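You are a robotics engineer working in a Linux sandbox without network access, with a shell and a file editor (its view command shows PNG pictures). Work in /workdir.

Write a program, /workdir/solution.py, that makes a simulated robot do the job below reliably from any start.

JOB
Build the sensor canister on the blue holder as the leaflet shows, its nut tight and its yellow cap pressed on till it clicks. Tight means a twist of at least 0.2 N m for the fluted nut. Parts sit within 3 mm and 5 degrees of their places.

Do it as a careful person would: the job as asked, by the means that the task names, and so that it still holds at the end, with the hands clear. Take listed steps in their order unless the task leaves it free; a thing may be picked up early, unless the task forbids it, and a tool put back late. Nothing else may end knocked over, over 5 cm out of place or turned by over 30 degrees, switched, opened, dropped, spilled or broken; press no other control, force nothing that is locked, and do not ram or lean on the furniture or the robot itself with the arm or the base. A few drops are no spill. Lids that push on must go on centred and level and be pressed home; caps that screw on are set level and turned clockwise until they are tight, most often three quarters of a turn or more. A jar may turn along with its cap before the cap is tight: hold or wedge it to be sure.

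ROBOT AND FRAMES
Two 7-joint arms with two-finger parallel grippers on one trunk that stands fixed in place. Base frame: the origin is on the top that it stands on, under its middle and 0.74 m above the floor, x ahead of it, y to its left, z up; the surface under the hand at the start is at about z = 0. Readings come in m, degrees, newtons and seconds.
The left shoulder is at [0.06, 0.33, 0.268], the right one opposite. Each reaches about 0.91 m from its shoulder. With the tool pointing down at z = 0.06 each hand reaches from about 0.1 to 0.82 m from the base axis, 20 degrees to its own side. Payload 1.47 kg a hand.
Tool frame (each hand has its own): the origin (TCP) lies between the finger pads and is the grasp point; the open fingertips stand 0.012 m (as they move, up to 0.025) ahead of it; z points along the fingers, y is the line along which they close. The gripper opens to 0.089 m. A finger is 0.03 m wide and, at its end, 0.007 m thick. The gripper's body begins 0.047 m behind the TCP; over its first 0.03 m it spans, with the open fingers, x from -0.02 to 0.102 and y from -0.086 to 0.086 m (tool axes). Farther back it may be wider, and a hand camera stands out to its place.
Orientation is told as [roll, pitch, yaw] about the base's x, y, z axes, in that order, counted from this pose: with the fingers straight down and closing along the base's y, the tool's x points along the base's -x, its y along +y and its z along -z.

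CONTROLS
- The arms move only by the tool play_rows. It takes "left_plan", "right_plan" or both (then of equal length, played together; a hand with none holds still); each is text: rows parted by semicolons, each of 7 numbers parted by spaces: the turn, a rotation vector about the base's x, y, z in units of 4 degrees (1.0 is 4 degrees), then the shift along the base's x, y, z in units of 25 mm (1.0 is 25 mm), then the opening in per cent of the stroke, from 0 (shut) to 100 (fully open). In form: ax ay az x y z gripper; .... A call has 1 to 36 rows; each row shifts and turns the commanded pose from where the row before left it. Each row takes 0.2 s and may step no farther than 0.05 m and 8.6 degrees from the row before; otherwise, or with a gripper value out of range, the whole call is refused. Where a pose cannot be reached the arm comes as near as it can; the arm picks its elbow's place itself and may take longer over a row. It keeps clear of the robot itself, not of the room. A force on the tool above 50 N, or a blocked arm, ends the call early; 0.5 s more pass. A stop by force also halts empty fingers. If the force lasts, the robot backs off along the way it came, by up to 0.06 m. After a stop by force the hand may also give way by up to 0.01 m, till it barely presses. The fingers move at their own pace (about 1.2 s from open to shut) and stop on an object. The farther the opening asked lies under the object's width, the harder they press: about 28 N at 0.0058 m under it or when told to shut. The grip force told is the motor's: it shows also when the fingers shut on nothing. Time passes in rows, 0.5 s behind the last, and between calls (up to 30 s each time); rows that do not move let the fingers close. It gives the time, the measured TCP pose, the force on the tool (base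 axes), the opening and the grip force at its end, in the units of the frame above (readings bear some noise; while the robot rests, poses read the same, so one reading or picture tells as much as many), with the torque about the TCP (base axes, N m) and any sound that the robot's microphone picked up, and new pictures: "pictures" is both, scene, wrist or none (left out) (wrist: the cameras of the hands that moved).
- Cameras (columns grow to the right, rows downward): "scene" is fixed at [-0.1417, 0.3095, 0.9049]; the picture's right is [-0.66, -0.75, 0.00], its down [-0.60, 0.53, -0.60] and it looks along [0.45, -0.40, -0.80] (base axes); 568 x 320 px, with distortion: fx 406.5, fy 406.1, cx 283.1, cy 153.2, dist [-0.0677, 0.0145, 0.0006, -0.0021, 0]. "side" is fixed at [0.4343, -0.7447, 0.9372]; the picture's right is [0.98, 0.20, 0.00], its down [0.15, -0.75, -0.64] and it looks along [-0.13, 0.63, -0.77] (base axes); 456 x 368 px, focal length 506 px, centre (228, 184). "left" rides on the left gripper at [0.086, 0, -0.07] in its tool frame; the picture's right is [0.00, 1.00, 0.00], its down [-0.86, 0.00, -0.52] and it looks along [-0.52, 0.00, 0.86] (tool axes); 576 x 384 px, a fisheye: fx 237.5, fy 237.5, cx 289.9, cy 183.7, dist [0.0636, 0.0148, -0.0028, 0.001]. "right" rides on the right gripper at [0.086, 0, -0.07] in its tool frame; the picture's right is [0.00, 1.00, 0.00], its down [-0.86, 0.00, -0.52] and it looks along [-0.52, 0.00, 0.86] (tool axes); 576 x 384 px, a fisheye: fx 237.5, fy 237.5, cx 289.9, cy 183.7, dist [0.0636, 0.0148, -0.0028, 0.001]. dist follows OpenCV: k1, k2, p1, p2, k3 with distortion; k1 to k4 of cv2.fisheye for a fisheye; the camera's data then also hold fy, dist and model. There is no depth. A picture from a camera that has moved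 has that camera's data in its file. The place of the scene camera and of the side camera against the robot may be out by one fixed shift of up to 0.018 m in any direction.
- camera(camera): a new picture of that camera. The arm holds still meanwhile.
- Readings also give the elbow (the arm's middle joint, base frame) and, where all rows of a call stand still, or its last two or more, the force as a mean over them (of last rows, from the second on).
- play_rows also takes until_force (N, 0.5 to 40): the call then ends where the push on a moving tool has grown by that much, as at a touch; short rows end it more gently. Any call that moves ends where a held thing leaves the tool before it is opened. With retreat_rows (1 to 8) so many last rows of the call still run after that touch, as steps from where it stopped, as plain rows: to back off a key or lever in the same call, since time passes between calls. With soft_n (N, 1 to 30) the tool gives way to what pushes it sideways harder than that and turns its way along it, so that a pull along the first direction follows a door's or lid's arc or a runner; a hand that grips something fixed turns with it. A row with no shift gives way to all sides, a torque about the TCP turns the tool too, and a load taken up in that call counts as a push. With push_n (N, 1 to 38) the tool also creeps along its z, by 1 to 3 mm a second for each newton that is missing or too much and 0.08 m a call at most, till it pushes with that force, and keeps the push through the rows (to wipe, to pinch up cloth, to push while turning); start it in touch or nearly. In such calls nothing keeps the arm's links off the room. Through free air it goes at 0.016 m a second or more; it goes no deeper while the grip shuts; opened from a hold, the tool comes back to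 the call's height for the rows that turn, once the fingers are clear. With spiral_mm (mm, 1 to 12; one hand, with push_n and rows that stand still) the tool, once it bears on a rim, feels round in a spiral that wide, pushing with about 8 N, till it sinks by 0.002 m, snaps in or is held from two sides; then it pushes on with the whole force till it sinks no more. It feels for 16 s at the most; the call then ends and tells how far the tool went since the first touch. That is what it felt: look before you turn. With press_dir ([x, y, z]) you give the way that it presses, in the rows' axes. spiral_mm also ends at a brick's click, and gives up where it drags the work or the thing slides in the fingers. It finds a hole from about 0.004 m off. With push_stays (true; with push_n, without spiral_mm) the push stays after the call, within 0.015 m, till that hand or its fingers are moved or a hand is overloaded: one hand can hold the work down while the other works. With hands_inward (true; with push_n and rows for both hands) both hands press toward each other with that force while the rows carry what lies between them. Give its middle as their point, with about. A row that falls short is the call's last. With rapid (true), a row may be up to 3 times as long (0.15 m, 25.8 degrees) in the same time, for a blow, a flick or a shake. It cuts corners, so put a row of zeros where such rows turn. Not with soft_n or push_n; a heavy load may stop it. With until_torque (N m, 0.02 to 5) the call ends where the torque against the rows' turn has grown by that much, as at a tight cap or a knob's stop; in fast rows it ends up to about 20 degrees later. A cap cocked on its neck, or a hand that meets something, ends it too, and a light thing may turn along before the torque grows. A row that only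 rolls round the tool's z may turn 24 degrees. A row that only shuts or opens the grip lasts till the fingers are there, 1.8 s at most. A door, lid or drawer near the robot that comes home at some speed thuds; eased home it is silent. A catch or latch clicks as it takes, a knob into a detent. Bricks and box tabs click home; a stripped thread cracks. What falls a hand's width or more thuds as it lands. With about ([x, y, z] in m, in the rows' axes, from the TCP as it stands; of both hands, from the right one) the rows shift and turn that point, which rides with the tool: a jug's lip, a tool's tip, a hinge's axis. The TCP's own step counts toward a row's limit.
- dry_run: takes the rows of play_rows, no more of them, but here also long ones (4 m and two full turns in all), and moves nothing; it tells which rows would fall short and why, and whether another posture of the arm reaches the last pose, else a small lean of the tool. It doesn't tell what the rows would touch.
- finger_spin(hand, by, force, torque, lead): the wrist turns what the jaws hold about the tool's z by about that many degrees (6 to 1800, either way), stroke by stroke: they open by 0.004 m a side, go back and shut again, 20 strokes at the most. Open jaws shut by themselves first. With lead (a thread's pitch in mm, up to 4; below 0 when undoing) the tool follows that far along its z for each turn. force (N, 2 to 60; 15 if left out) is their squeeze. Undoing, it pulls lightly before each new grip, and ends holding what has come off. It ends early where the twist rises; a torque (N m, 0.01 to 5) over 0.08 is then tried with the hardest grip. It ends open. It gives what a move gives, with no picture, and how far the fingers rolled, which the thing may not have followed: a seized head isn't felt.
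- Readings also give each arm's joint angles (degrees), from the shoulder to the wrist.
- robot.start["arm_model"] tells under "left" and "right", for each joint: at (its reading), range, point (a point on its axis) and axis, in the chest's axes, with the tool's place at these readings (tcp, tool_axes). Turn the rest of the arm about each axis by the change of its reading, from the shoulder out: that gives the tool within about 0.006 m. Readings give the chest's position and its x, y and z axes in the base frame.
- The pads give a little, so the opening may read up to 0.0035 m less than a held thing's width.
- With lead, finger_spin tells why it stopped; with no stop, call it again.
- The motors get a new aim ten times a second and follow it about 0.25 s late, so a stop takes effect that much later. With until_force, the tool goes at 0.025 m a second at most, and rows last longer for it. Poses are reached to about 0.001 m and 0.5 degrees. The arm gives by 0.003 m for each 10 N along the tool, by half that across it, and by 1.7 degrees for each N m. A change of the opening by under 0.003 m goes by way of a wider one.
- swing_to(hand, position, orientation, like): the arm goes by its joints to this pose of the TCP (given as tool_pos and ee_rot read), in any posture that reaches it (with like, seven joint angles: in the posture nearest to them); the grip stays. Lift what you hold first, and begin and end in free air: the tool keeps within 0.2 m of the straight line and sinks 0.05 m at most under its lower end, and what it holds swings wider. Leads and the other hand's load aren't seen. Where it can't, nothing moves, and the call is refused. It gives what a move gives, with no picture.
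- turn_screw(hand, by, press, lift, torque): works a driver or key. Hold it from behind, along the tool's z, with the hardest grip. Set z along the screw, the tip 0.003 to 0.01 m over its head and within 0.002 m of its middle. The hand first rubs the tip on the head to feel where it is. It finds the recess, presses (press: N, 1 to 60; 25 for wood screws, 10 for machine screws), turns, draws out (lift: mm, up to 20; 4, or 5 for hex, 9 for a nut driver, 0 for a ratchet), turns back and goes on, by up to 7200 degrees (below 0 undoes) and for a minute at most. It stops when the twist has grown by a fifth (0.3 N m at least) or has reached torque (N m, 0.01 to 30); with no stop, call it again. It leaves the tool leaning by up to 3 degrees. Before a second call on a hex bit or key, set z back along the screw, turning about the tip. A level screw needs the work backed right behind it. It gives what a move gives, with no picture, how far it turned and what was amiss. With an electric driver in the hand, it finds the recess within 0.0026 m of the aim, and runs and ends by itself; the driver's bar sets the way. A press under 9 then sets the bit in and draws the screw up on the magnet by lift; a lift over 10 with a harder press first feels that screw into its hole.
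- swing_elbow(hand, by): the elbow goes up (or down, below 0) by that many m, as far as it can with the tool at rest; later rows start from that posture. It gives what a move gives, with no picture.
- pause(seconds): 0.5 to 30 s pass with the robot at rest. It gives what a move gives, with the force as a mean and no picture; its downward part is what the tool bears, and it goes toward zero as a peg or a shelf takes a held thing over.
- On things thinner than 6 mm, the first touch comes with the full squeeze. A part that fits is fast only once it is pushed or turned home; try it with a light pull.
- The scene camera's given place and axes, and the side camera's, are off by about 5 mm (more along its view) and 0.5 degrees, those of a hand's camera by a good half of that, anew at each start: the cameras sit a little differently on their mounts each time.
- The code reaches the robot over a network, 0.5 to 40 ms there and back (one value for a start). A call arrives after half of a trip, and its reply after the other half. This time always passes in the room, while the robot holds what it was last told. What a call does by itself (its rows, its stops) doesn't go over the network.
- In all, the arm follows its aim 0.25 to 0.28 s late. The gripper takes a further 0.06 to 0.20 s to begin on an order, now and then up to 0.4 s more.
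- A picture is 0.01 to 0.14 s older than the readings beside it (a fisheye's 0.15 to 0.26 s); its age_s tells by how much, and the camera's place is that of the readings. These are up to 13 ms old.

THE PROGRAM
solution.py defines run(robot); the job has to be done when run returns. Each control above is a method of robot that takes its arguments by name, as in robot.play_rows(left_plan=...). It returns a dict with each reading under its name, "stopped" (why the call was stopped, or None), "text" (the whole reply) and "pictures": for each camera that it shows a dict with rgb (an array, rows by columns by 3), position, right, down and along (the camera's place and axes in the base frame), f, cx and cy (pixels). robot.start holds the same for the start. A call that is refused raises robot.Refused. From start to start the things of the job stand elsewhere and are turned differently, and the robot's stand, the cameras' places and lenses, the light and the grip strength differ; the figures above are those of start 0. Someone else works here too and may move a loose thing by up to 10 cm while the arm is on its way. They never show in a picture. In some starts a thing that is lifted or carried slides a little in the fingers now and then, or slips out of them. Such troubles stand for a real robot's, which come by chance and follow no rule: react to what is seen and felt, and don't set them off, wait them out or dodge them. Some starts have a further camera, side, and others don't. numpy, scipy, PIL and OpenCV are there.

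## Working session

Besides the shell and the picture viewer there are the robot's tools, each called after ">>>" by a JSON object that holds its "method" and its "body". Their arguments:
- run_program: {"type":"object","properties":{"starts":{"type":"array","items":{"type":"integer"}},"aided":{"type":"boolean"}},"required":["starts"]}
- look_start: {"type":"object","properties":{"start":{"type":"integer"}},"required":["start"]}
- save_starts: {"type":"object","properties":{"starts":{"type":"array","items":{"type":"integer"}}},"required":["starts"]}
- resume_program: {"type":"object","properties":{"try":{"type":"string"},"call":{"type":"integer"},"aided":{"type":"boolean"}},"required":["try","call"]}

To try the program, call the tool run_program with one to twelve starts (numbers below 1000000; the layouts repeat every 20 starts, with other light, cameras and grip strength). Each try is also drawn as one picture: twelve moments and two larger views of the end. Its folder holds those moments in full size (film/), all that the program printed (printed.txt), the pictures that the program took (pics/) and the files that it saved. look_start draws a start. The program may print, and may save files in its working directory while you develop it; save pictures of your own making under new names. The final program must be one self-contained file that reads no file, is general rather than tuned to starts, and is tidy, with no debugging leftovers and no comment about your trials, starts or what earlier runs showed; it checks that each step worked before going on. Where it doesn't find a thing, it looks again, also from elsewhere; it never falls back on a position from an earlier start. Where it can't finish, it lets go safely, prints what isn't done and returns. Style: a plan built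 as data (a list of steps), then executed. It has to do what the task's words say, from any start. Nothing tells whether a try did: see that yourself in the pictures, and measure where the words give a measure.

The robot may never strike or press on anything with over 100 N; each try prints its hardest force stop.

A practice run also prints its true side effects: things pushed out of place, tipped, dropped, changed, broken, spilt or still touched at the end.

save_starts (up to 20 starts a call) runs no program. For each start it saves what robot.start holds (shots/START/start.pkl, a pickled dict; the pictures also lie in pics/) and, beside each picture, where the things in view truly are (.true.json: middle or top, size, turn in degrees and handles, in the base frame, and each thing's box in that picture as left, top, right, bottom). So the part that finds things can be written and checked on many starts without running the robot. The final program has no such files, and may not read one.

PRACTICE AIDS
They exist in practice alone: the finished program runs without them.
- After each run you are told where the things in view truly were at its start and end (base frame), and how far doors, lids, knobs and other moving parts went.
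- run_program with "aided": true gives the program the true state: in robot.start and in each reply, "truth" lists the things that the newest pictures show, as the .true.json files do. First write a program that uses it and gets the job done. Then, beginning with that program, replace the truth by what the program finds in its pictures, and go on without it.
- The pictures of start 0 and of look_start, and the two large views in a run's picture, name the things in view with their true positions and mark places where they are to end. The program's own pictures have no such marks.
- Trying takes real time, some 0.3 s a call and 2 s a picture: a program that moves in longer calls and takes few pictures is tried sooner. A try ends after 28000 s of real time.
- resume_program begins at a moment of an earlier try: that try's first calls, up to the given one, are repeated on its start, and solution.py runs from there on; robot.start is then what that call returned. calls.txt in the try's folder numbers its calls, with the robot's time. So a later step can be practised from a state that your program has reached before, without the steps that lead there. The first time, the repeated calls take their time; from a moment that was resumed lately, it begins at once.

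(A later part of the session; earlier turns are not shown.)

```bash
cd /workdir && cat src/a_base.py src/c_things.py src/e_arm.py
```

```text
"""Builds the sensor canister on its holder with two arms and their hand cameras.

Lengths are in metres and angles in degrees unless a name says otherwise.
"""
import re
from collections import namedtuple
from contextlib import contextmanager, suppress
from copy import copy
from functools import lru_cache
from itertools import product

import cv2
import numpy as np
from scipy import ndimage
from scipy.optimize import least_squares
from scipy.spatial.transform import Rotation

cv2.setNumThreads(1)

MM = 1e-3
UP = np.array([0.0, 0.0, 1.0])
FINGERS_DOWN = np.diag([-1.0, 1.0, -1.0])


class Trouble(Exception):
    """A step cannot be finished."""


# ---------------------------------------------------------------- geometry

def vec(*values):
    return np.array(values, float)


def unit(v):
    return v / (np.linalg.norm(v, axis=-1, keepdims=True) + 1e-12)


def turn(rotvec):
    return cv2.Rodrigues(np.radians(np.asarray(rotvec, float)))[0]


def turn_between(a, b):
    """Rotation vector that takes orientation a to b."""
    return Rotation.from_matrix(b @ a.T).as_rotvec(degrees=True)


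def about_z(angle):
    return turn([0, 0, angle])


def attitude(yaw, tilt=0.0):
    """Tool orientation; a positive tilt lifts the camera's side."""
    return about_z(yaw) @ turn([0, tilt, 0]) @ FINGERS_DOWN


def wrap(angle, period=360.0):
    return (angle + period / 2) % period - period / 2


def bearing(v):
    return np.degrees(np.arctan2(v[1], v[0]))


def flat_distance(a, b):
    return np.linalg.norm((np.asarray(a) - b)[..., :2], axis=-1)


def grid(*axes):
    return np.stack(np.meshgrid(*axes, indexing='ij'), -1)


class Pose(namedtuple('Pose', 'p R')):
    """Place and orientation of a frame."""

    @staticmethod
    def upright(x, y, z=0.0, yaw=0.0):
        return Pose(vec(x, y, z), about_z(yaw))

    @property
    def yaw(self):
        return bearing(self.R[:, 0])

    @property
    def lean(self):
        return np.degrees(np.arccos(np.clip(self.R[2, 2], -1, 1)))

    def world(self, points):
        return np.asarray(points) @ self.R.T + self.p

    def local(self, points):
        return (np.asarray(points) - self.p) @ self.R

    def shifted(self, offset):
        return Pose(self.p + offset, self.R)

    def turned(self, rotvec, pivot):
        rotation = turn(rotvec)
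        return Pose(pivot + rotation @ (self.p - pivot), rotation @ self.R)

    def inverse(self):
        return Pose(-self.p @ self.R, self.R.T)

    def __matmul__(self, other):
        return Pose(self.world(other.p), self.R @ other.R)


# ---------------------------------------------------------------- the hand's shape

def tip_reach(gap):
    """How far the fingertips stand ahead of the TCP at this opening."""
    return 0.0252 - 0.059 + np.sqrt(0.059 ** 2 - ((gap - 0.015) / 2) ** 2)


def hand_boxes(gap):
    """The hand as boxes (lowest corner, highest corner) in the tool frame."""
    g, tip = gap / 2 / MM, tip_reach(gap) / MM
    elbow = 57 + 0.75 * g
    finger = [(-15, g, tip - 41, 15, g + 7, tip),
              (-9, g, tip - 41, 9, g + 14, tip - 10),
              (-11, g - 2, tip - 56, 11, g + 24, tip - 38),
              (-9, 0, -75, 9, (g + 24 + elbow) / 2, tip - 52),
              (-9, 0, -85, 9, elbow, tip - 62)]
    other = [(x0, -y1, z0, x1, -y0, z1) for x0, y0, z0, x1, y1, z1 in finger]
    body = [(-29, -55, -85, 29, 55, -47),
            (-38, -55, -155, 38, 55, -85),
            (-61, -18, -126, -30, 18, -79),
            (30, -12, -135, 85, 12, -90),
            (76, -16, -77, 103, 16, -64),
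            (71, -16, -104, 113, 16, -77)]
    return np.array(finger + other + body).reshape(-1, 2, 3) * MM


def box_corners(boxes):
    pick = grid(*[[0, 1]] * 3).reshape(8, 3)
    return boxes[:, :1] + pick * (boxes[:, 1:] - boxes[:, :1])


# ---------------------------------------------------------------- what things look like

BEVEL = 0.0008
HOLDER_HALF = vec(0.040, 0.045)
HOLDER_TOP = 0.0138


def block(low, high):
    return box_corners(np.array([[low, high]], float))[0]


def drum(radius, bottom, top):
    return np.vstack([circle(radius, z, 24).points for z in (bottom, top)])


def holder_edges(pose, eye):
    """The holder's outline: top edges on the far sides, bottom edges on the near ones."""
    x, y = HOLDER_HALF
    sides = [((x, -0.033), (x, 0.033), 20), ((0.030, y), (0.016, y), 6), ((-0.016, y), (-0.030, y), 6)]
    local_eye, edges = pose.local(eye), []
    for sign in (1, -1):
        for a, b, count in sides:
            a, b = sign * vec(*a), sign * vec(*b)
            near = (local_eye[:2] - a) @ vec(b[1] - a[1], a[0] - b[0]) > 0
            z = BEVEL if near else HOLDER_TOP
            edges.append(line([*a, z], [*b, z], count, 0.4 if near else 1.0))
    return moved(join(*edges), pose)


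def drum_edges(radius, bottom, top, eye):
    """Edges of a cylinder along z as seen from eye: its outline, and the near rim where that stands apart."""
    rim = circle(radius - BEVEL / 4, 0, 36 if radius > 0.005 else 12)
    sight = eye - rim.points - UP * (bottom + top) / 2
    side_pixels = 237 * (top - bottom) * (sight * rim.points)[:, :2].sum(1) / radius / (sight ** 2).sum(1)
    near, apart, edges = side_pixels > 0, side_pixels > 4, []
    for z, inward in ((bottom, 1), (top, -1)):
        if (z - eye[2]) * inward > 0:
            edges.append(Edges(rim.points + UP * z, rim.tangents, np.where(near, 0.7 * apart, 1.0)))
        else:
            edges.append(Edges(rim.points + UP * (z + inward * BEVEL), rim.tangents, near * (0.15 + 0.35 * apart)))
    if side_pixels.max() > 8:
        opening = np.degrees(np.arccos(radius / np.hypot(*eye[:2])))
        for angle in bearing(eye) + vec(-opening, opening):
            foot = about_z(angle) @ vec(radius, 0, 0)
            edges.append(line(foot + UP * (bottom + 0.002), foot + UP * (top - 0.002), 2 + int((top - bottom) / 0.006)))
    return join(*edges)


def in_sight(edges, eye, drums):
    """Those edges that none of the drums hides from eye."""
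    rays = edges.points[:, None] + unit(eye - edges.points)[:, None] * np.geomspace(0.0015, 0.06, 14)[:, None]
    radial, z, seen = np.hypot(rays[..., 0], rays[..., 1]), rays[..., 2], edges.weights > 0
    for radius, bottom, top in drums:
        seen &= ~((radial < radius - BEVEL) & (z > bottom + BEVEL / 2) & (z < top - BEVEL / 2)).any(1)
    return Edges(*(field[seen] for field in edges))


class Coloured:
    """The test for a part's colour: its tint (warm, green) and its range of brightness against the table's."""

    def has_colour(self, c):
        warm, green = c[..., 0] - c[..., 2], c[..., 1] - (c[..., 0] + c[..., 2]) / 2
        slack = 0.13 + 0.35 * np.hypot(*self.tint)
        low, high = self.brightness
        return ((np.hypot(warm - self.tint[0], 1.6 * (green - self.tint[1])) < slack)
                & (low < c.mean(-1)) & (c.mean(-1) < high))


class Round(Coloured, namedtuple('Round', 'name drums tint brightness width pinch')):
    """A round part: its drums (radius, bottom, top) from below, its colour,
    and its width at the height where the fingertips pinch it."""

    @property
    def radius(self):
        return self.drums[0][0]

    @property
    def height(self):
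        return self.drums[-1][2]

    def marks(self, eye):
        """Edges on the end that faces eye."""
        return circle(BORE, self.height * (eye[2] > 0), 16, float(self is not CAP or eye[2] < 0))

    def edges(self, pose, eye):
        eye = pose.local(eye)
        edges = join(self.marks(eye), *(drum_edges(*size, eye) for size in self.drums))
        return moved(in_sight(edges, eye, self.drums), pose)

    def blocks(self):
        return [drum(*size) for size in self.drums]

    def face(self):
        """Points at which the part shows its colour."""
        radius, _, top = self.drums[-1]
        return circle((radius + BORE) / 2, top, 16).points

    @property
    def middle(self):
        return UP * self.height / 2

    def rests(self, lump):
        """Orientations in which the part may have come to rest as this lump of points."""
        return [np.eye(3)] + [about_z(yaw) @ turn([0, lean, 0]) for lean in (20, 90) for yaw in range(0, 360, 15)]


class Foot(Round):
    """The foot: a drum with six slots, the first on its x axis, and the rod."""

    def marks(self, eye):
        arc = circle(0.030, FOOT_TOP, 60)
        slot = join(line([0.0214, -0.009, FOOT_TOP], [0.0214, 0.009, FOOT_TOP], 5),
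                    Edges(*(field[[-3, -1, 1, 3]] for field in arc)),
                    *(line([0.0235, y, FOOT_TOP], [0.026, y, FOOT_TOP], 2) for y in (-0.0118, 0.0118)))
        return join(*(moved(slot, Pose.upright(0, 0, 0, yaw)) for yaw in range(0, 360, 60)))

    def blocks(self):
        return [drum(0.0175, 0, 0.008), drum(*self.drums[0])] + [
            drum(ROD_RADIUS, z, min(z + 0.02, ROD_LENGTH)) for z in np.arange(FOOT_TOP, ROD_LENGTH, 0.02)]

    def face(self):
        return circle(0.013, FOOT_TOP, 16).points

    @property
    def middle(self):
        return UP * 0.018

    def rests(self, lump):
        return ([about_z(yaw) for yaw in range(0, 60, 10)]
                + [about_z(yaw) @ turn([0, lean, 0]) for lean in (15, 103) for yaw in range(0, 360, 6)])


class Stave(Coloured, namedtuple('Stave', 'name height tint brightness width pinch')):
    """A stave: its origin is at its lower end and its pads face its x."""

    def edges(self, pose, eye, sunk=0.0):
        """Its outline and the creases at its ends, but for so much of its lower end."""
        eye, corners = pose.local(eye), np.c_[STAVE_SECTION, np.zeros(len(STAVE_SECTION))]
        following, edges = np.roll(corners, -1, 0), []
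        facing = np.cross(eye - corners, following - corners)[:, 2] > 0
        ends = [(self.height, eye[2] > self.height)] + [(0, eye[2] < 0)] * (not sunk)
        for a, b, seen, seen_before in zip(corners, following, facing, np.roll(facing, 1)):
            count = 2 + int(np.linalg.norm(b - a) / 0.007)
            edges += [line(0.8 * a + 0.2 * b + UP * z, 0.2 * a + 0.8 * b + UP * z, count, 0.3 if seen == end_seen else 1)
                      for z, end_seen in ends if seen or end_seen]
            if seen != seen_before:
                edges.append(line(a + UP * (sunk + 0.005), a + UP * (self.height - 0.005), 10))
        return moved(join(*edges), pose)

    def blocks(self):
        half = vec(self.width, STAVE_WIDTH, 0) / 2
        return [block(UP * z - half, UP * (z + 0.02) + half) for z in np.arange(5) * 0.02]

    def face(self):
        return grid([0.0], [-0.005, 0, 0.005], [0.087, 0.091, 0.095]).reshape(-1, 3)

    @property
    def middle(self):
        return UP * self.height / 2

    def rests(self, lump):
        axis = np.linalg.svd(lump - lump.mean(0), full_matrices=False)[2][0]
        axis *= np.copysign(1, axis[2])
        lying = about_z(bearing(axis)) @ turn([0, np.degrees(np.arccos(axis[2])), 0])
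        return [lying @ about_z(roll) for roll in range(0, 360, 15)]


BORE, FOOT_TOP, ROD_RADIUS, ROD_LENGTH = 0.0045, 0.028, 0.004, 0.157
FOOT = Foot('foot', [(0.033, 0.008, FOOT_TOP), (ROD_RADIUS, FOOT_TOP, ROD_LENGTH)], (0, 0), (-0.5, 1.0), 0.008, 0.105)
DISC = Round('ballast disc', [(0.018, 0, 0.012)], (1.15, 0.33), (-1.2, 0.5), 0.036, 0.002)
SPACER = Round('spacer', [(0.012, 0, 0.010)], (0.05, 0), (-0.15, 1.0), 0.024, 0.002)
BATTERY = Round('battery', [(0.018, 0, 0.014)], (-0.8, -0.07), (-1.2, 0.3), 0.036, 0.002)
BOARD = Round('logger board', [(0.019, 0, 0.003), (0.012, 0.003, 0.012)], (-0.1, 0.37), (-1.3, 0), 0.024, 0.0045)
LID = Round('lid', [(0.033, 0, 0.010), (0.014, 0.010, 0.023)], (0, 0), (-0.5, 1.0), 0.028, 0.0125)
NUT = Round('nut', [(0.0128, 0, 0.016)], (0, 0), (-1.8, -0.3), 0.0256, 0.002)
CAP = Round('cap', [(0.009, 0, 0.016)], (0.85, 0.28), (-0.9, 0.5), 0.018, 0.002)
STAVE = Stave('stave', 0.1, (1.0, -0.4), (-1.8, 0.2), 0.007, 0.076)

STAVE_WIDTH = 0.021
STAVE_PADS = grid([0.0], [-0.002, 0.002], [0.028, 0.05, 0.072]).reshape(-1, 3)
STAVE_SECTION = vec((-3.5, -10.4), (1.5, -10.4), (3.3, 0), (1.5, 10.4), (-3.5, 10.4)) * MM
RACK_PLACES = grid([-0.03, 0.03], [-0.055, 0, 0.055], [0.004]).reshape(-1, 3)
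RACK_BLOCKS = [block((-0.049, -0.081, 0), (0.049, 0.081, 0.018)), block((-0.013, -0.104, 0), (0.013, 0.104, 0.008))]
HOLDER_BLOCKS = [block((-0.040, -0.045, 0), (0.040, 0.045, 0.014)), block((-0.012, -0.067, 0), (0.012, 0.067, 0.008))]
LEAFLET_WIDTH, LEAFLET_SLOPE = 0.42, vec(0.1855, 0, 0.265)


def rack_slots(rack):
    return [rack @ Pose.upright(*place, 180) for place in RACK_PLACES]


def rack_edges(pose, eye):
    return join(*(STAVE.edges(slot, eye, 0.02) for slot in rack_slots(pose)))


def leaflet_edges(pose, eye):
    """The sheet's outline; its origin is the middle of its lower edge and it leans along its x."""
    side = vec(0, LEAFLET_WIDTH / 2, 0)
    return moved(join(line(-0.95 * side, 0.95 * side, 30),
                      *(line(s * side, s * side + LEAFLET_SLOPE, 20) for s in (1, -1))), pose)


def finger_edges(tool, eye):
    """Outline of the fully open fingers, as the hand's own camera sees it."""
    strokes = [((12, 45.05, 12.2), (-11, 45.6, 12.2), 10), ((-15, 44.7, 7), (-15, 44.7, -21), 12),
               ((15, 48, 10.1), (15, 51, 10.1), 5), ((15, 52.05, 8), (15, 52.05, 1), 5)]
    return moved(join(*(line(vec(*a) * (MM, s * MM, MM), vec(*b) * (MM, s * MM, MM), count)
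                        for a, b, count in strokes for s in (1, -1))), tool)


def is_holder_blue(c):
    return (c[..., 2] - c[..., 0] > 0.15) & (c[..., 2] - c[..., 1] < 0.35) & (c[..., 0] < -0.15)


def is_stave_red(c):
    return (c[..., 0] - c[..., 1] > 0.35) & (c[..., 1] - c[..., 2] < 0.25)


# ---------------------------------------------------------------- the arms

STROKE = 0.089
MAX_ROWS = 36


class Slip(Trouble):
    """A part has left the fingers."""


class Chain:
    """An arm's kinematics."""

    LINK_RADII = vec(0.075, 0.075, 0.075, 0.06, 0.055, 0.045, 0.075)

    def __init__(self, model, chest):
        self.at, self.limits = np.array(model['at']), np.array(model['range'])
        self.points, self.axes = chest.world(model['point']), unit(np.array(model['axis'])) @ chest.R.T
        self.tool = chest @ Pose(vec(*model['tcp']), Rotation.from_matrix(np.transpose(model['tool_axes'])).as_matrix())
        self.shoulder = self.points[0]

    def forward(self, joints):
        """The tool's pose, a point on each joint's axis, and those axes."""
        frame, points, axes = Pose.upright(0, 0), [], []
        for point, axis, angle in zip(self.points, self.axes, joints - self.at):
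            points.append(frame.world(point))
            axes.append(frame.R @ axis)
            rotation = turn(axis * angle)
            frame = frame @ Pose(point - rotation @ point, rotation)
        return frame @ self.tool, np.array(points), np.array(axes)

    def solve(self, pose, near=None):
        """Joint angles for the pose, or None: near the given ones, else well inside their range with the elbow up."""
        upright = vec(bearing(pose.p - self.shoulder) * self.axes[0, 2], 0, 0, 110, 0, 70, 0)
        joints, free = np.array(upright if near is None else near), [0, 1, 3, 4, 5, 6]
        for _ in range(40):
            tool, points, axes = self.forward(joints)
            miss = np.r_[pose.p - tool.p, 0.3 * np.radians(turn_between(tool.R, pose.R))]
            if np.linalg.norm(miss) < 1e-4:
                if near is not None:
                    return joints
                joints[6] = wrap(joints[6])
                inside = (joints > self.limits[:, 0] + 6) & (joints < self.limits[:, 1] - 6)
                return joints if inside.all() and joints[3] > 25 and abs(joints[4]) < 110 else None
            jacobian = np.vstack([np.cross(axes, tool.p - points).T, 0.3 * axes.T])[:, free]
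            step = np.degrees(jacobian.T @ np.linalg.solve(jacobian @ jacobian.T + 1e-4 * np.eye(6), miss))
            joints[free] += step * min(1, 25 / (np.abs(step[:5]).max() + 1e-9))
        return None

    def links(self, joints):
        """The tool's pose, and balls (x, y, z, radius) that cover the arm from its shoulder to its palm."""
        tool, points, _ = self.forward(joints)
        knots = np.c_[np.vstack([points[[0, 2, 3, 4, 6]], tool.world([[0, 0, -0.16], [0.02, 0, -0.08]])]), self.LINK_RADII]
        return tool, np.vstack([np.linspace(a, b, n, endpoint=False)
                                for a, b, n in zip(knots, knots[1:], (5, 1, 8, 3, 2, 1))] + [knots[-1]])


class Arm:
    """One arm with its gripper and camera; the readings and the sounds heard are shared by both arms."""

    def __init__(self, robot, readings, sounds, name):
        self.robot, self.readings, self.sounds, self.name = robot, readings, sounds, name
        chest = Pose(vec(*readings['chest position']), np.transpose(readings['chest axes']))
        self.chain = Chain(readings['arm_model'][name], chest)
        self.lens = Lens(readings['pictures'][name])
        self.aim, self.opening, self.load, self.load_width = self.tool, STROKE, None, 0.0

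    def read(self, name):
        return np.array(self.readings[f'{self.name}_{name}'])

    @property
    def tool(self):
        return Pose(self.read('tool_pos'), Rotation.from_euler('xyz', self.read('ee_rot'), degrees=True).as_matrix() @ FINGERS_DOWN)

    @property
    def gap(self):
        return float(self.read('finger_gap'))

    @property
    def joints(self):
        return self.read('joint angles')

    @property
    def load_pose(self):
        return self.tool @ self.load.grip

    def placing(self, pose, lift=0.0):
        """The tool's pose that puts the held part at this pose, lifted by so much."""
        return pose.shifted(UP * lift) @ self.load.grip.inverse()

    def call(self, control, goal, **arguments):
        """Runs a control that is to end at goal. Returns whether the hand got there."""
        reply = control(**arguments)
        self.readings.update(reply)
        self.sounds += re.findall('heard: (.*)', reply['text'])
        tool = self.tool
        arrived = (not reply['stopped'] and np.linalg.norm(tool.p - goal.p) < 0.006
                   and np.linalg.norm(turn_between(tool.R, goal.R)) < 3)
        self.aim = goal if arrived else tool
        if self.load and (self.gap < self.load_width - 0.003 or 'left the tool' in (reply['stopped'] or '')):
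            part = self.load
            part.lost_at = self.load_pose.world(part.kind.middle)
            self.release()
            raise Slip(f'the {part.kind.name} slipped out of the fingers')
        return arrived

    def play(self, poses, **options):
        """Plays one row to each pose. Returns whether the hand got to the last."""
        for first in range(0, len(poses), MAX_ROWS):
            batch = poses[first:first + MAX_ROWS]
            rows = [[*turn_between(a.R, b.R) / 4, *(b.p - a.p) / 0.025, 100 * min(self.opening / STROKE, 1)]
                    for a, b in zip([self.aim] + batch, batch)]
            plan = ';'.join(' '.join(f'{value:.5f}' for value in row) for row in rows)
            if not self.call(self.robot.play_rows, batch[-1], **{f'{self.name}_plan': plan}, **options):
                return False
        return True

    def way_to(self, goal, step, start=None, eased=False):
        """Poses along the straight way to goal, at most step and 8 degrees apart."""
        start = start or self.aim
        shift, rotation = goal.p - start.p, turn_between(start.R, goal.R)
        count = max(np.linalg.norm(shift) / step, np.linalg.norm(rotation) / 8) * (1.6 if eased else 1)
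        shares = np.linspace(0, 1, int(count) + 2)[1:]
        return [Pose(start.p + s * shift, turn(s * rotation) @ start.R)
                for s in ((1 - np.cos(np.pi * shares)) / 2 if eased else shares)]

    def move(self, goal, step=0.04):
        """Moves straight through free air."""
        if not self.play(self.way_to(goal, step, eased=True)):
            raise Trouble(f'the {self.name} arm was stopped on its way')

    def feel(self, *legs, force=4.0):
        """Moves along legs (pose, step per row) until a touch. Returns whether there was one."""
        poses = []
        for goal, step in legs:
            poses += self.way_to(goal, step, poses[-1] if poses else None)
        return not self.play(poses, until_force=force)

    def feel_round(self):
        """Bears down and feels round in a spiral till the held part sinks into an opening."""
        self.play([self.aim] * 2, push_n=3, spiral_mm=6, press_dir=[0, 0, -1])
        self.aim = Pose(self.tool.p, self.aim.R)

    def swing(self, goal, joints):
        """Goes by the joints to goal, or, where that is refused, the same way in rows."""
        angles = Rotation.from_matrix(goal.R @ FINGERS_DOWN).as_euler('xyz', degrees=True)
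        try:
            arrived = self.call(self.robot.swing_to, goal, hand=self.name, position=goal.p.tolist(),
                                orientation=angles.tolist(), like=joints.tolist())
        except self.robot.Refused:
            postures, poses = np.linspace(self.joints, joints, int(np.abs(joints - self.joints).max() / 6) + 2), []
            for pose in [self.chain.forward(posture)[0] for posture in postures[1:-1]] + [goal]:
                poses += self.way_to(pose, 0.04, poses[-1] if poses else None)
            arrived = self.play(poses)
        if not arrived:
            raise Trouble(f'the {self.name} arm was stopped on its way')

    def spin(self, torque, pitch_mm):
        """Turns what is between the fingers clockwise up to this torque. Returns the twist that it reached."""
        self.call(self.robot.finger_spin, self.aim, hand=self.name, by=360, force=20, torque=torque, lead=pitch_mm)
        self.aim, reason = self.tool, self.readings['stopped'] or ''
        told = re.search(r'about ([\d.]+) N m', reason)
        return torque if 'torque asked for' in reason else float(told[1]) if told else 0.0

    def set_fingers(self, opening):
        self.opening = opening
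        self.play([self.aim])

    def hold(self, part):
        """Notes that the shut fingers hold the part, which they have drawn to their middle."""
        grip = self.tool.inverse() @ part.pose
        part.grip = grip.shifted(-grip.world(UP * part.kind.pinch) * (0, 1, 0))
        self.load, self.load_width = part, self.gap

    def release(self, room=0.010):
        self.load.grip = self.load = None
        self.set_fingers(self.load_width + room)

    def look(self):
        """A picture of the hand's camera, taken once the arm has come to rest."""
        self.play([self.aim], pictures='wrist')
        return View(self.lens, self.readings['pictures'][self.name]['rgb'], self.tool, self.gap)
```

```bash
cd /workdir && cat src/d_find.py src/f_space.py src/g_scene.py
```

```text
# ---------------------------------------------------------------- finding things

def work_area(step, z=0.0):
    return grid(np.arange(-0.05, 0.8, step), np.arange(-0.8, 0.55, step), [z])[:, :, 0]


def colour_votes(views, points, test):
    """Share of the views in which the colour at each point passes the test."""
    seen = np.array([v.shows(points) for v in views])
    passed = np.array([test(v.colours(points)) for v in views])
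    return (passed & seen).sum(0) / (seen.sum(0) + 0.5)


def sight_fingers(views):
    """Shifts one camera's mount until the open fingers appear where they are."""
    views, lens = [v.unmasked() for v in views], views[0].lens
    for reach, step in ((9, 1.0), (1, 0.25)):
        steps = np.arange(-reach, reach + step / 2, step)
        errors = grid(steps, steps, steps).reshape(-1, 3)
        score = sum(edge_support(v, finger_edges(v.tool, None), -errors * MM @ (v.tool @ CAMERA_MOUNT).R.T, 0.3)[0]
                    for v in views[:2])
        lens.correct(lens.error + np.r_[errors[score.argmax()], 0, 0, 0])


def calibrate(views, landmarks):
    """Fits the cameras' mounts to the open fingers and to landmarks (edge model, pose). Returns their poses."""
    lenses = list(dict.fromkeys(v.lens for v in views))
    spread = np.r_[np.tile([5, 5, 5, 0.5, 0.5, 0.5], len(lenses)), np.tile([20, 20, 5], len(landmarks))]
    x = np.concatenate([lens.error for lens in lenses] + [np.zeros(3 * len(landmarks))])

    def poses_of(y):
        for k, lens in enumerate(lenses):
            lens.correct(y[6 * k:6 * k + 6])
        return [Pose(pose.p + vec(dx, dy, 0) * MM, about_z(yaw) @ pose.R)
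                for (_, pose), (dx, dy, yaw) in zip(landmarks, y[6 * len(lenses):].reshape(-1, 3))]

    for reach in (3, 1.5, 1.5):
        poses, sightings = poses_of(x), []
        for view in views:
            shapes = [model(pose, view.camera.p) for (model, _), pose in zip(landmarks, poses)]
            fingers = finger_edges(view.tool, None)
            found = zip(nearest_edges(view, join(*shapes), reach), nearest_edges(view.unmasked(), fingers, reach))
            sightings.append((view, [pose.local(e.points) for pose, e in zip(poses, shapes)], fingers.points,
                              *map(np.concatenate, found)))

        def misses(y):
            at, parts = poses_of(y), [y / spread]
            for view, local_points, finger_points, uv, normals, weights in sightings:
                points = np.concatenate([pose.world(p) for pose, p in zip(at, local_points)] + [finger_points])
                parts.append(((view.project(points) - uv) * normals).sum(1) * weights)
            return np.concatenate(parts)

        x = least_squares(misses, x, loss='soft_l1', f_scale=0.3, x_scale=spread, max_nfev=8).x
    return poses_of(x)


def coloured_patch(views, test, z, width):
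    """Middle of the square of this width on the level z that shows most of a colour, and that share."""
    points = work_area(0.005, z)
    votes = ndimage.uniform_filter(colour_votes(views, points, test) ** 2, int(width / 0.005))
    return points[votes >= 0.9 * votes.max()].mean(0), votes.max()


def find_holder(views):
    """The holder's pose, its x pointing away from the robot, or None."""
    middle, share = coloured_patch(views, is_holder_blue, HOLDER_TOP, 0.065)
    near = best_views(views, middle, 3)
    if share < 0.2 or not near:
        return None
    pose = best_pose(near, holder_edges, Pose.upright(*middle[:2]), range(-72, 108, 6), 0.016, 0.002)
    return pose if match(near, holder_edges, pose)[0] > 0.35 else None


def find_rack(views, holder):
    """The pose of the rack with its six staves, or None."""
    middle, _ = coloured_patch(views, is_stave_red, 0.09, 0.15)
    near = best_views(views, middle, 4)
    if not near:
        return None
    pose = best_pose(near, rack_edges, Pose.upright(*middle[:2], 0, holder.yaw), (0, 90), 0.045, 0.003)
    return pose if match(near, rack_edges, pose)[0] > 0.25 else None


def find_leaflet(views, holder):
    """The pose of the leaflet that stands behind the holder, or None."""
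    def lower_edge(pose, eye):
        return moved(line([0, -0.15, 0], [0, 0.15, 0], 30), pose)

    def slide(model, pose, axis, distances):
        shifts = np.outer(distances, pose.R[:, axis])
        scores = match(views, model, pose, shifts)
        return pose.shifted(shifts[scores.argmax()]), scores.max()

    pose, _ = max((slide(lower_edge, holder @ Pose.upright(0, 0, 0, yaw), 0, np.arange(0.07, 0.3, 0.0015))
                   for yaw in np.arange(-15, 15.1, 0.75)), key=lambda trial: trial[1])
    pose, _ = slide(leaflet_edges, pose, 1, np.arange(-0.25, 0.25, 0.0015))
    pose = best_pose(views, leaflet_edges, pose, [0], 0, 1)
    return pose if match(views, leaflet_edges, pose)[0] > 0.3 else None


def bare_table(view):
    """Mask of the pixels that show the empty table."""
    image = np.log(cv2.GaussianBlur(view.image, (0, 0), 1.0))
    slope = np.hypot(cv2.Sobel(image, -1, 1, 0), cv2.Sobel(image, -1, 0, 1)).max(-1) / 8
    tint = cv2.blur(np.ptp(cv2.blur(image, (3, 3)), axis=-1), (3, 3))
    regions, count = ndimage.label(ndimage.binary_erosion((slope < 0.03) & (tint < 0.08) & (view.open > 0)))
    sizes = np.bincount(regions.ravel())
    sizes[0] = 0
    return ndimage.binary_dilation(regions == sizes.argmax()).astype(np.uint8)


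def clutter_heights(views, cells, levels):
    """How high things may stand on each cell: up to the first level that a sight of the bare table crosses."""
    masks = [bare_table(v) for v in views]
    heights, hidden = np.zeros(len(cells)), np.arange(len(cells))
    for level, above in zip(levels, levels[1:]):
        points = cells[hidden] + UP * level
        hidden = hidden[sum(sample(mask, v.project(points), cv2.INTER_NEAREST) for v, mask in zip(views, masks)) == 0]
        heights[hidden] = above
    return heights


def top_view(views, low, high, z, step=0.0015):
    """The views' colours on the level z between two corners, the sharpest view counting most."""
    shape = np.ceil((high - low) / step / 8).astype(int) * 8
    coarse = grid(*(low[k] + (np.arange(0, shape[k], 8) + 3.5) * step for k in (0, 1)), [z])[:, :, 0]
    total, weight = np.zeros((*shape, 3), np.float32), np.full((*shape, 1), 1e-9, np.float32)
    for view in views:
        sight = view.camera.p - coarse
        sharpness = np.maximum(sight[..., 2], 0) / np.linalg.norm(sight, axis=-1) ** 3
        uv, w = (cv2.resize(a.astype(np.float32), tuple(shape[::-1])) for a in (view.project(coarse), sharpness ** 4))
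        w = (w * sample(cv2.erode(view.open, None).astype(np.float32), uv))[..., None]
        total += w * sample(view.image, uv)
        weight += w
    return np.log(total / weight + 1e-3)


def round_spots(views, kind, low, high, count, step=0.0015):
    """Places whose top view shows a rim of the kind's size around its colour, best first."""
    image = top_view(views, low, high, kind.drums[0][2], step)
    gradient = cv2.Sobel(image, -1, 0, 1) / 8 + 1j * cv2.Sobel(image, -1, 1, 0) / 8
    direction = (gradient ** 2).sum(-1) / ((np.abs(gradient) ** 2).sum(-1) + 0.002)
    radius = kind.radius / step
    z = grid(*[np.arange(-int(radius) - 3, int(radius) + 4)] * 2) @ [1, 1j]
    band = np.exp(-0.5 * (np.abs(z) - radius) ** 2)
    rim = band / band.sum() * unit(z[..., None].view(float)).view(complex)[..., 0] ** 2
    score = sum(cv2.filter2D(np.float32(part(direction)), -1, np.float32(part(rim))) for part in (np.real, np.imag))
    inside = np.float32((np.abs(z) < radius) & (np.abs(z) >= BORE / step))
    score *= np.sqrt(cv2.filter2D(np.float32(kind.has_colour(image)), -1, inside / inside.sum()).clip(0))
    cells = np.argwhere((score == ndimage.maximum_filter(score, 11)) & (score > 0.15))
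    cells = cells[np.argsort(-score[tuple(cells.T)])[:count]]
    return [Pose.upright(*(low + cell * step)) for cell in cells]


def best_views(views, point, count):
    """Those views that show the point from near and from above."""
    def coarseness(view):
        sight = view.camera.p - point
        return np.linalg.norm(sight) ** 3 / max(sight[2], 1e-3)
    return sorted((v for v in views if v.shows(point)), key=coarseness)[:count]


def likeness(views, kind, pose):
    """How well (up to 1) the pictures agree with a part of this kind at this pose."""
    face = pose.world(kind.face())
    return match(views, kind.edges, pose)[0] * min(1.0, 1.5 * colour_votes(views, face, kind.has_colour).mean())


def presence(view, kind, pose):
    """A rating that passes 0.45 where a part is at the pose expected for it, even in the hand's shadow."""
    return match([view], kind.edges, pose)[0] + 0.3 * colour_votes([view], pose.world(kind.face()), kind.has_colour).mean()


def find_standing(views, kind, low, high):
    """Candidates (likeness, pose) for round parts of this kind that stand on the table between two corners."""
    found = []
    for pose in round_spots(views, kind, low, high, 5):
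        near = best_views(views, pose.p + UP * kind.drums[0][2], 4)
        if near:
            pose = best_pose(near, kind.edges, pose, range(0, 60, 5) if kind is FOOT else [0], 0.003, 0.001)
            found.append((likeness(near, kind, pose), pose))
    return found


def coloured_lumps(views, kind, low, high, count):
    """Points of the largest lumps that the views agree to be of the kind's colour."""
    step = max(0.003, (high - low).max() / 250)
    points = grid(*(np.arange(a, b, step) for a, b in zip([*low, step], [*high, 0.11])))
    solid, seen = np.ones(points.shape[:3], bool), np.zeros(points.shape[:3], int)
    for view in views:
        coloured = kind.has_colour(np.log(view.image)) & (bare_table(view) == 0)
        verdict = sample(view.open * np.uint8(2 - coloured), view.project(points[solid]), cv2.INTER_NEAREST)
        seen[solid] += verdict == 1
        solid[solid] = verdict < 2
    solid &= seen >= 2
    labels = ndimage.label(ndimage.binary_dilation(solid, iterations=3))[0] * solid
    sizes = np.bincount(labels.ravel())[1:]
    return [points[labels == index + 1] for index in np.argsort(-sizes)[:count] if sizes[index] > 15]


def pads_in_front(views, pose):
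    """Whether a stave at this pose has its dark pads on the side of its x."""
    frontal = np.array([unit(pose.local(view.camera.p) - STAVE.middle)[0] for view in views])
    dark = np.array([1 - STAVE.has_colour(view.colours(pose.world(STAVE_PADS))).mean() for view in views])
    return (dark - 0.5) @ frontal ** 3 > 0


def find_fallen(views, kind, low, high):
    """Candidates (likeness, pose) for parts of this kind that rest in any way between two corners."""
    found = []
    for lump in coloured_lumps(views, kind, low, high, 5):
        near = best_views(views, lump.mean(0), 3)
        poses = [Pose(lump.mean(0) - rotation @ kind.middle, rotation) for rotation in kind.rests(lump)]
        trials = [best_shift(near, kind.edges, pose, 0.006, 0.002, np.arange(-0.012, 0.0061, 0.002)) for pose in poses]
        for pose, _ in sorted(trials, key=lambda trial: -trial[1])[:4]:
            pose = fit_freely(near, kind.edges, pose, pose.world(kind.middle))
            if kind is STAVE and not pads_in_front(near, pose):
                pose = fit_freely(near, kind.edges, pose @ Pose.upright(0, 0, 0, 180), pose.world(kind.middle))
            found.append((likeness(near, kind, pose), pose))
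    return found


def find_racked(views, rack):
    """Candidates (likeness, pose) for staves in the rack's slots, in which they may lean."""
    def upper_edges(pose, eye):
        return STAVE.edges(pose, eye, 0.02)

    found = []
    for slot in rack_slots(rack):
        leaning = [slot.turned(slot.R[:, 1] * lean, slot.p) for lean in range(-10, 11)]
        found.append((max(best_shift(views, upper_edges, pose, 0.002, 0.001)[1]
                          * colour_votes(views, pose.world(STAVE.face()), STAVE.has_colour).mean() for pose in leaning), slot))
    return found


def fit_held_stave(view, pose):
    """The pose of a stave that hangs from the fingers, corrected for how it sits and leans between them."""
    def pose_of(x):
        return pose.turned(pose.R[:, 1] * x[1], pose.world(UP * 0.09)).shifted((pose.R[:, 0] * x[0] + UP * x[2]) * MM)
    return pose_of(fit_edges([view], STAVE.edges, pose_of, vec(1, 1, 3), (3, 1.5)) * (1, 1, 0))


# ---------------------------------------------------------------- free space

MAP_LOW, MAP_STEP, MAP_SHAPE = vec(-0.3, -0.95), 0.002, (640, 880)
BALL = unit(np.array([p for p in grid(*[[-1.0, 0, 1]] * 3).reshape(-1, 3) if p.any()]))


def map_cells(points):
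    return np.round((points[:, :2] - MAP_LOW) / MAP_STEP).astype(np.int32)


def height_map(blocks):
    """The heights of convex blocks, each given by points on it."""
    heights = np.zeros(MAP_SHAPE, np.float32)
    for points in sorted(blocks, key=lambda b: b[:, 2].max()):
        cv2.fillConvexPoly(heights, cv2.convexHull(map_cells(points)[:, ::-1].copy()), points[:, 2].max())
    return heights


@lru_cache(32)
def hand_skin(gap_mm, spacing):
    """Points on the hand's surface, in the tool frame."""
    faces = []
    for low, high in hand_boxes(gap_mm * MM):
        points = grid(*(np.linspace(a, b, int((b - a) / spacing) + 2) for a, b in zip(low, high)))
        outer = np.ones(points.shape[:3], bool)
        outer[1:-1, 1:-1, 1:-1] = False
        faces.append(points[outer])
    return np.vstack(faces)


class Space:
    """What stands in the room, as a map of heights: straight above a free pose all is free."""

    def __init__(self, heights):
        self.heights, self.grown = heights, {}

    def clears(self, points, margin):
        """Whether the points keep the margin beside things, and 3 mm less above them."""
        if margin not in self.grown:
            size = 2 * round(margin / MAP_STEP) + 1
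            self.grown[margin] = cv2.dilate(self.heights + np.float32(margin - 0.003) * (self.heights > 0),
                                            cv2.getStructuringElement(cv2.MORPH_ELLIPSE, (size, size)))
        cells = map_cells(points).clip(0, np.subtract(MAP_SHAPE, 1))
        return bool((points[:, 2] > self.grown[margin][tuple(cells.T)]).all())

    def clears_hand(self, tool, gap, margin):
        return self.clears(tool.world(hand_skin(round(gap / MM), 0.005 + margin / 2)), margin)

    def clears_links(self, balls, other_balls):
        """Whether an arm keeps off the room and off the other arm."""
        gaps = np.linalg.norm(balls[:, None, :3] - other_balls[:, :3], axis=-1) - balls[:, 3:] - other_balls[:, 3]
        outer = balls[4:-2]
        return gaps.min() > 0 and self.clears((outer[:, None, :3] + outer[:, None, 3:] * BALL).reshape(-1, 3), 0.012)


# ---------------------------------------------------------------- what is known of the table

ROUND_KINDS = [FOOT, LID, DISC, BATTERY, BOARD, CAP, SPACER, NUT]
LIKE_ENOUGH = 0.3
CLUTTER_LEVELS = vec(0.006, 0.012, 0.02, 0.03, 0.045, 0.06, 0.08, 0.1, 0.125, 0.15, 0.2, 0.25)


class Part:
    """A part and its last known pose. While it is held, grip is its pose in the tool's frame;
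    once it is not where it should be, lost_at tells where to look for it."""

    def __init__(self, kind, pose, racked=False):
        self.kind, self.pose, self.racked = kind, pose, racked
        self.grip, self.lost_at, self.tried = None, None, []

    @property
    def middle(self):
        return self.pose.world(self.kind.middle)

    def blocks(self):
        return [] if self.grip else [self.pose.world(points) for points in self.kind.blocks()]


class Scene:
    """The fixtures, the loose parts and the parts built in so far."""

    def __init__(self, shoulders):
        self.shoulders = shoulders
        self.forget()

    def forget(self):
        self.holder = self.rack = self.leaflet = None
        self.loose, self.built = [], []
        self.fixtures = self.clutter = np.zeros(MAP_SHAPE, np.float32)

    def set_fixtures(self, holder, rack, views):
        """Notes the holder, the rack with its staves, and the leaflet that the views show behind them."""
        self.holder, self.rack, self.leaflet = holder, rack, self.leaflet or find_leaflet(views, holder)
        self.loose = [part for part in self.loose if not part.racked]
        self.loose += [Part(STAVE, slot, racked=True) for slot in rack_slots(rack)]
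        self.fixtures = height_map(self.fixture_blocks())

    def fixture_blocks(self):
        blocks = [self.holder.world(points) for points in HOLDER_BLOCKS]
        blocks += [self.rack.world(points) for points in RACK_BLOCKS]
        blocks += [drum(0.065, 0, 0.34) + (*shoulder[:2], 0) for shoulder in self.shoulders]
        blocks += [drum(0.08, 0, 0.06), drum(0.06, 0, 0.13), drum(0.025, 0, 1.0) - (0.015, 0, 0)]
        if self.leaflet:
            half, (depth, _, height) = LEAFLET_WIDTH / 2 + 0.004, LEAFLET_SLOPE
            blocks += [self.leaflet.world(block((share * depth - 0.003, -half, 0), (depth, half, share * height + 0.004)))
                       for share in np.linspace(0, 1, 60)]
            wall = self.holder.local(self.leaflet.p)[0] + depth
            blocks.append(self.holder.world(block((wall, -2, 0), (2, 2, 2))))
        return blocks

    def map_clutter(self, views):
        """Maps whatever else the views show on the table."""
        known = np.maximum(self.fixtures, height_map([b for part in self.loose + self.built for b in part.blocks()]))
        unknown = ndimage.distance_transform_edt(known[::2, ::2] == 0) * 2 * MAP_STEP > 0.02
        cells = np.argwhere(unknown)
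        points = np.c_[MAP_LOW + cells * 2 * MAP_STEP, np.zeros(len(cells))]
        watched = sum(view.shows(points).astype(int) for view in views) >= 2
        heights = np.zeros(unknown.shape, np.float32)
        heights[tuple(cells[watched].T)] = clutter_heights(views, points[watched], CLUTTER_LEVELS)
        self.clutter = cv2.resize(cv2.morphologyEx(heights, cv2.MORPH_OPEN, None), MAP_SHAPE[::-1],
                                  interpolation=cv2.INTER_NEAREST)

    def space(self, without=(), clutter=True):
        parts = height_map([b for part in self.loose + self.built if part not in without for b in part.blocks()])
        return Space(np.maximum(np.maximum(self.fixtures, parts), self.clutter * clutter))

    def screened(self, view, part=None):
        """The view without the tall things that may hide a part on the table."""
        blocks = [points for other in self.loose + self.built
                  if other is not part and other.kind.height > 0.05 and other.lost_at is None for points in other.blocks()]
        if self.leaflet:
            corners = grid([0.0], np.linspace(-0.5, 0.5, 5) * LEAFLET_WIDTH, [0.0])[0] + np.outer(np.linspace(0, 1, 4), LEAFLET_SLOPE)
            blocks += [self.leaflet.world(corners[i:i + 2, j:j + 2]) for i in range(4) for j in range(3)]
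        return view.without(blocks)

    def is_free_for(self, part):
        """Whether the part would be neither inside a fixture nor where another part is."""
        taken = any(flat_distance(part.middle, other.middle) < 0.018 for other in self.loose + self.built if other.lost_at is None)
        cell = map_cells(part.middle[None])[0].clip(0, np.subtract(MAP_SHAPE, 1))
        return not taken and part.middle[2] > self.fixtures[tuple(cell)] - 0.003

    def note_parts(self, candidates, kinds):
        """Takes the likeliest candidates (likeness, part) for loose parts of these kinds. Returns those parts."""
        wanted, noted = list(kinds), []
        for score, part in sorted(candidates, key=lambda candidate: -candidate[0]):
            if score > LIKE_ENOUGH and part.kind in wanted and self.is_free_for(part):
                wanted.remove(part.kind)
                noted.append(part)
                self.loose.append(part)
        return noted
```

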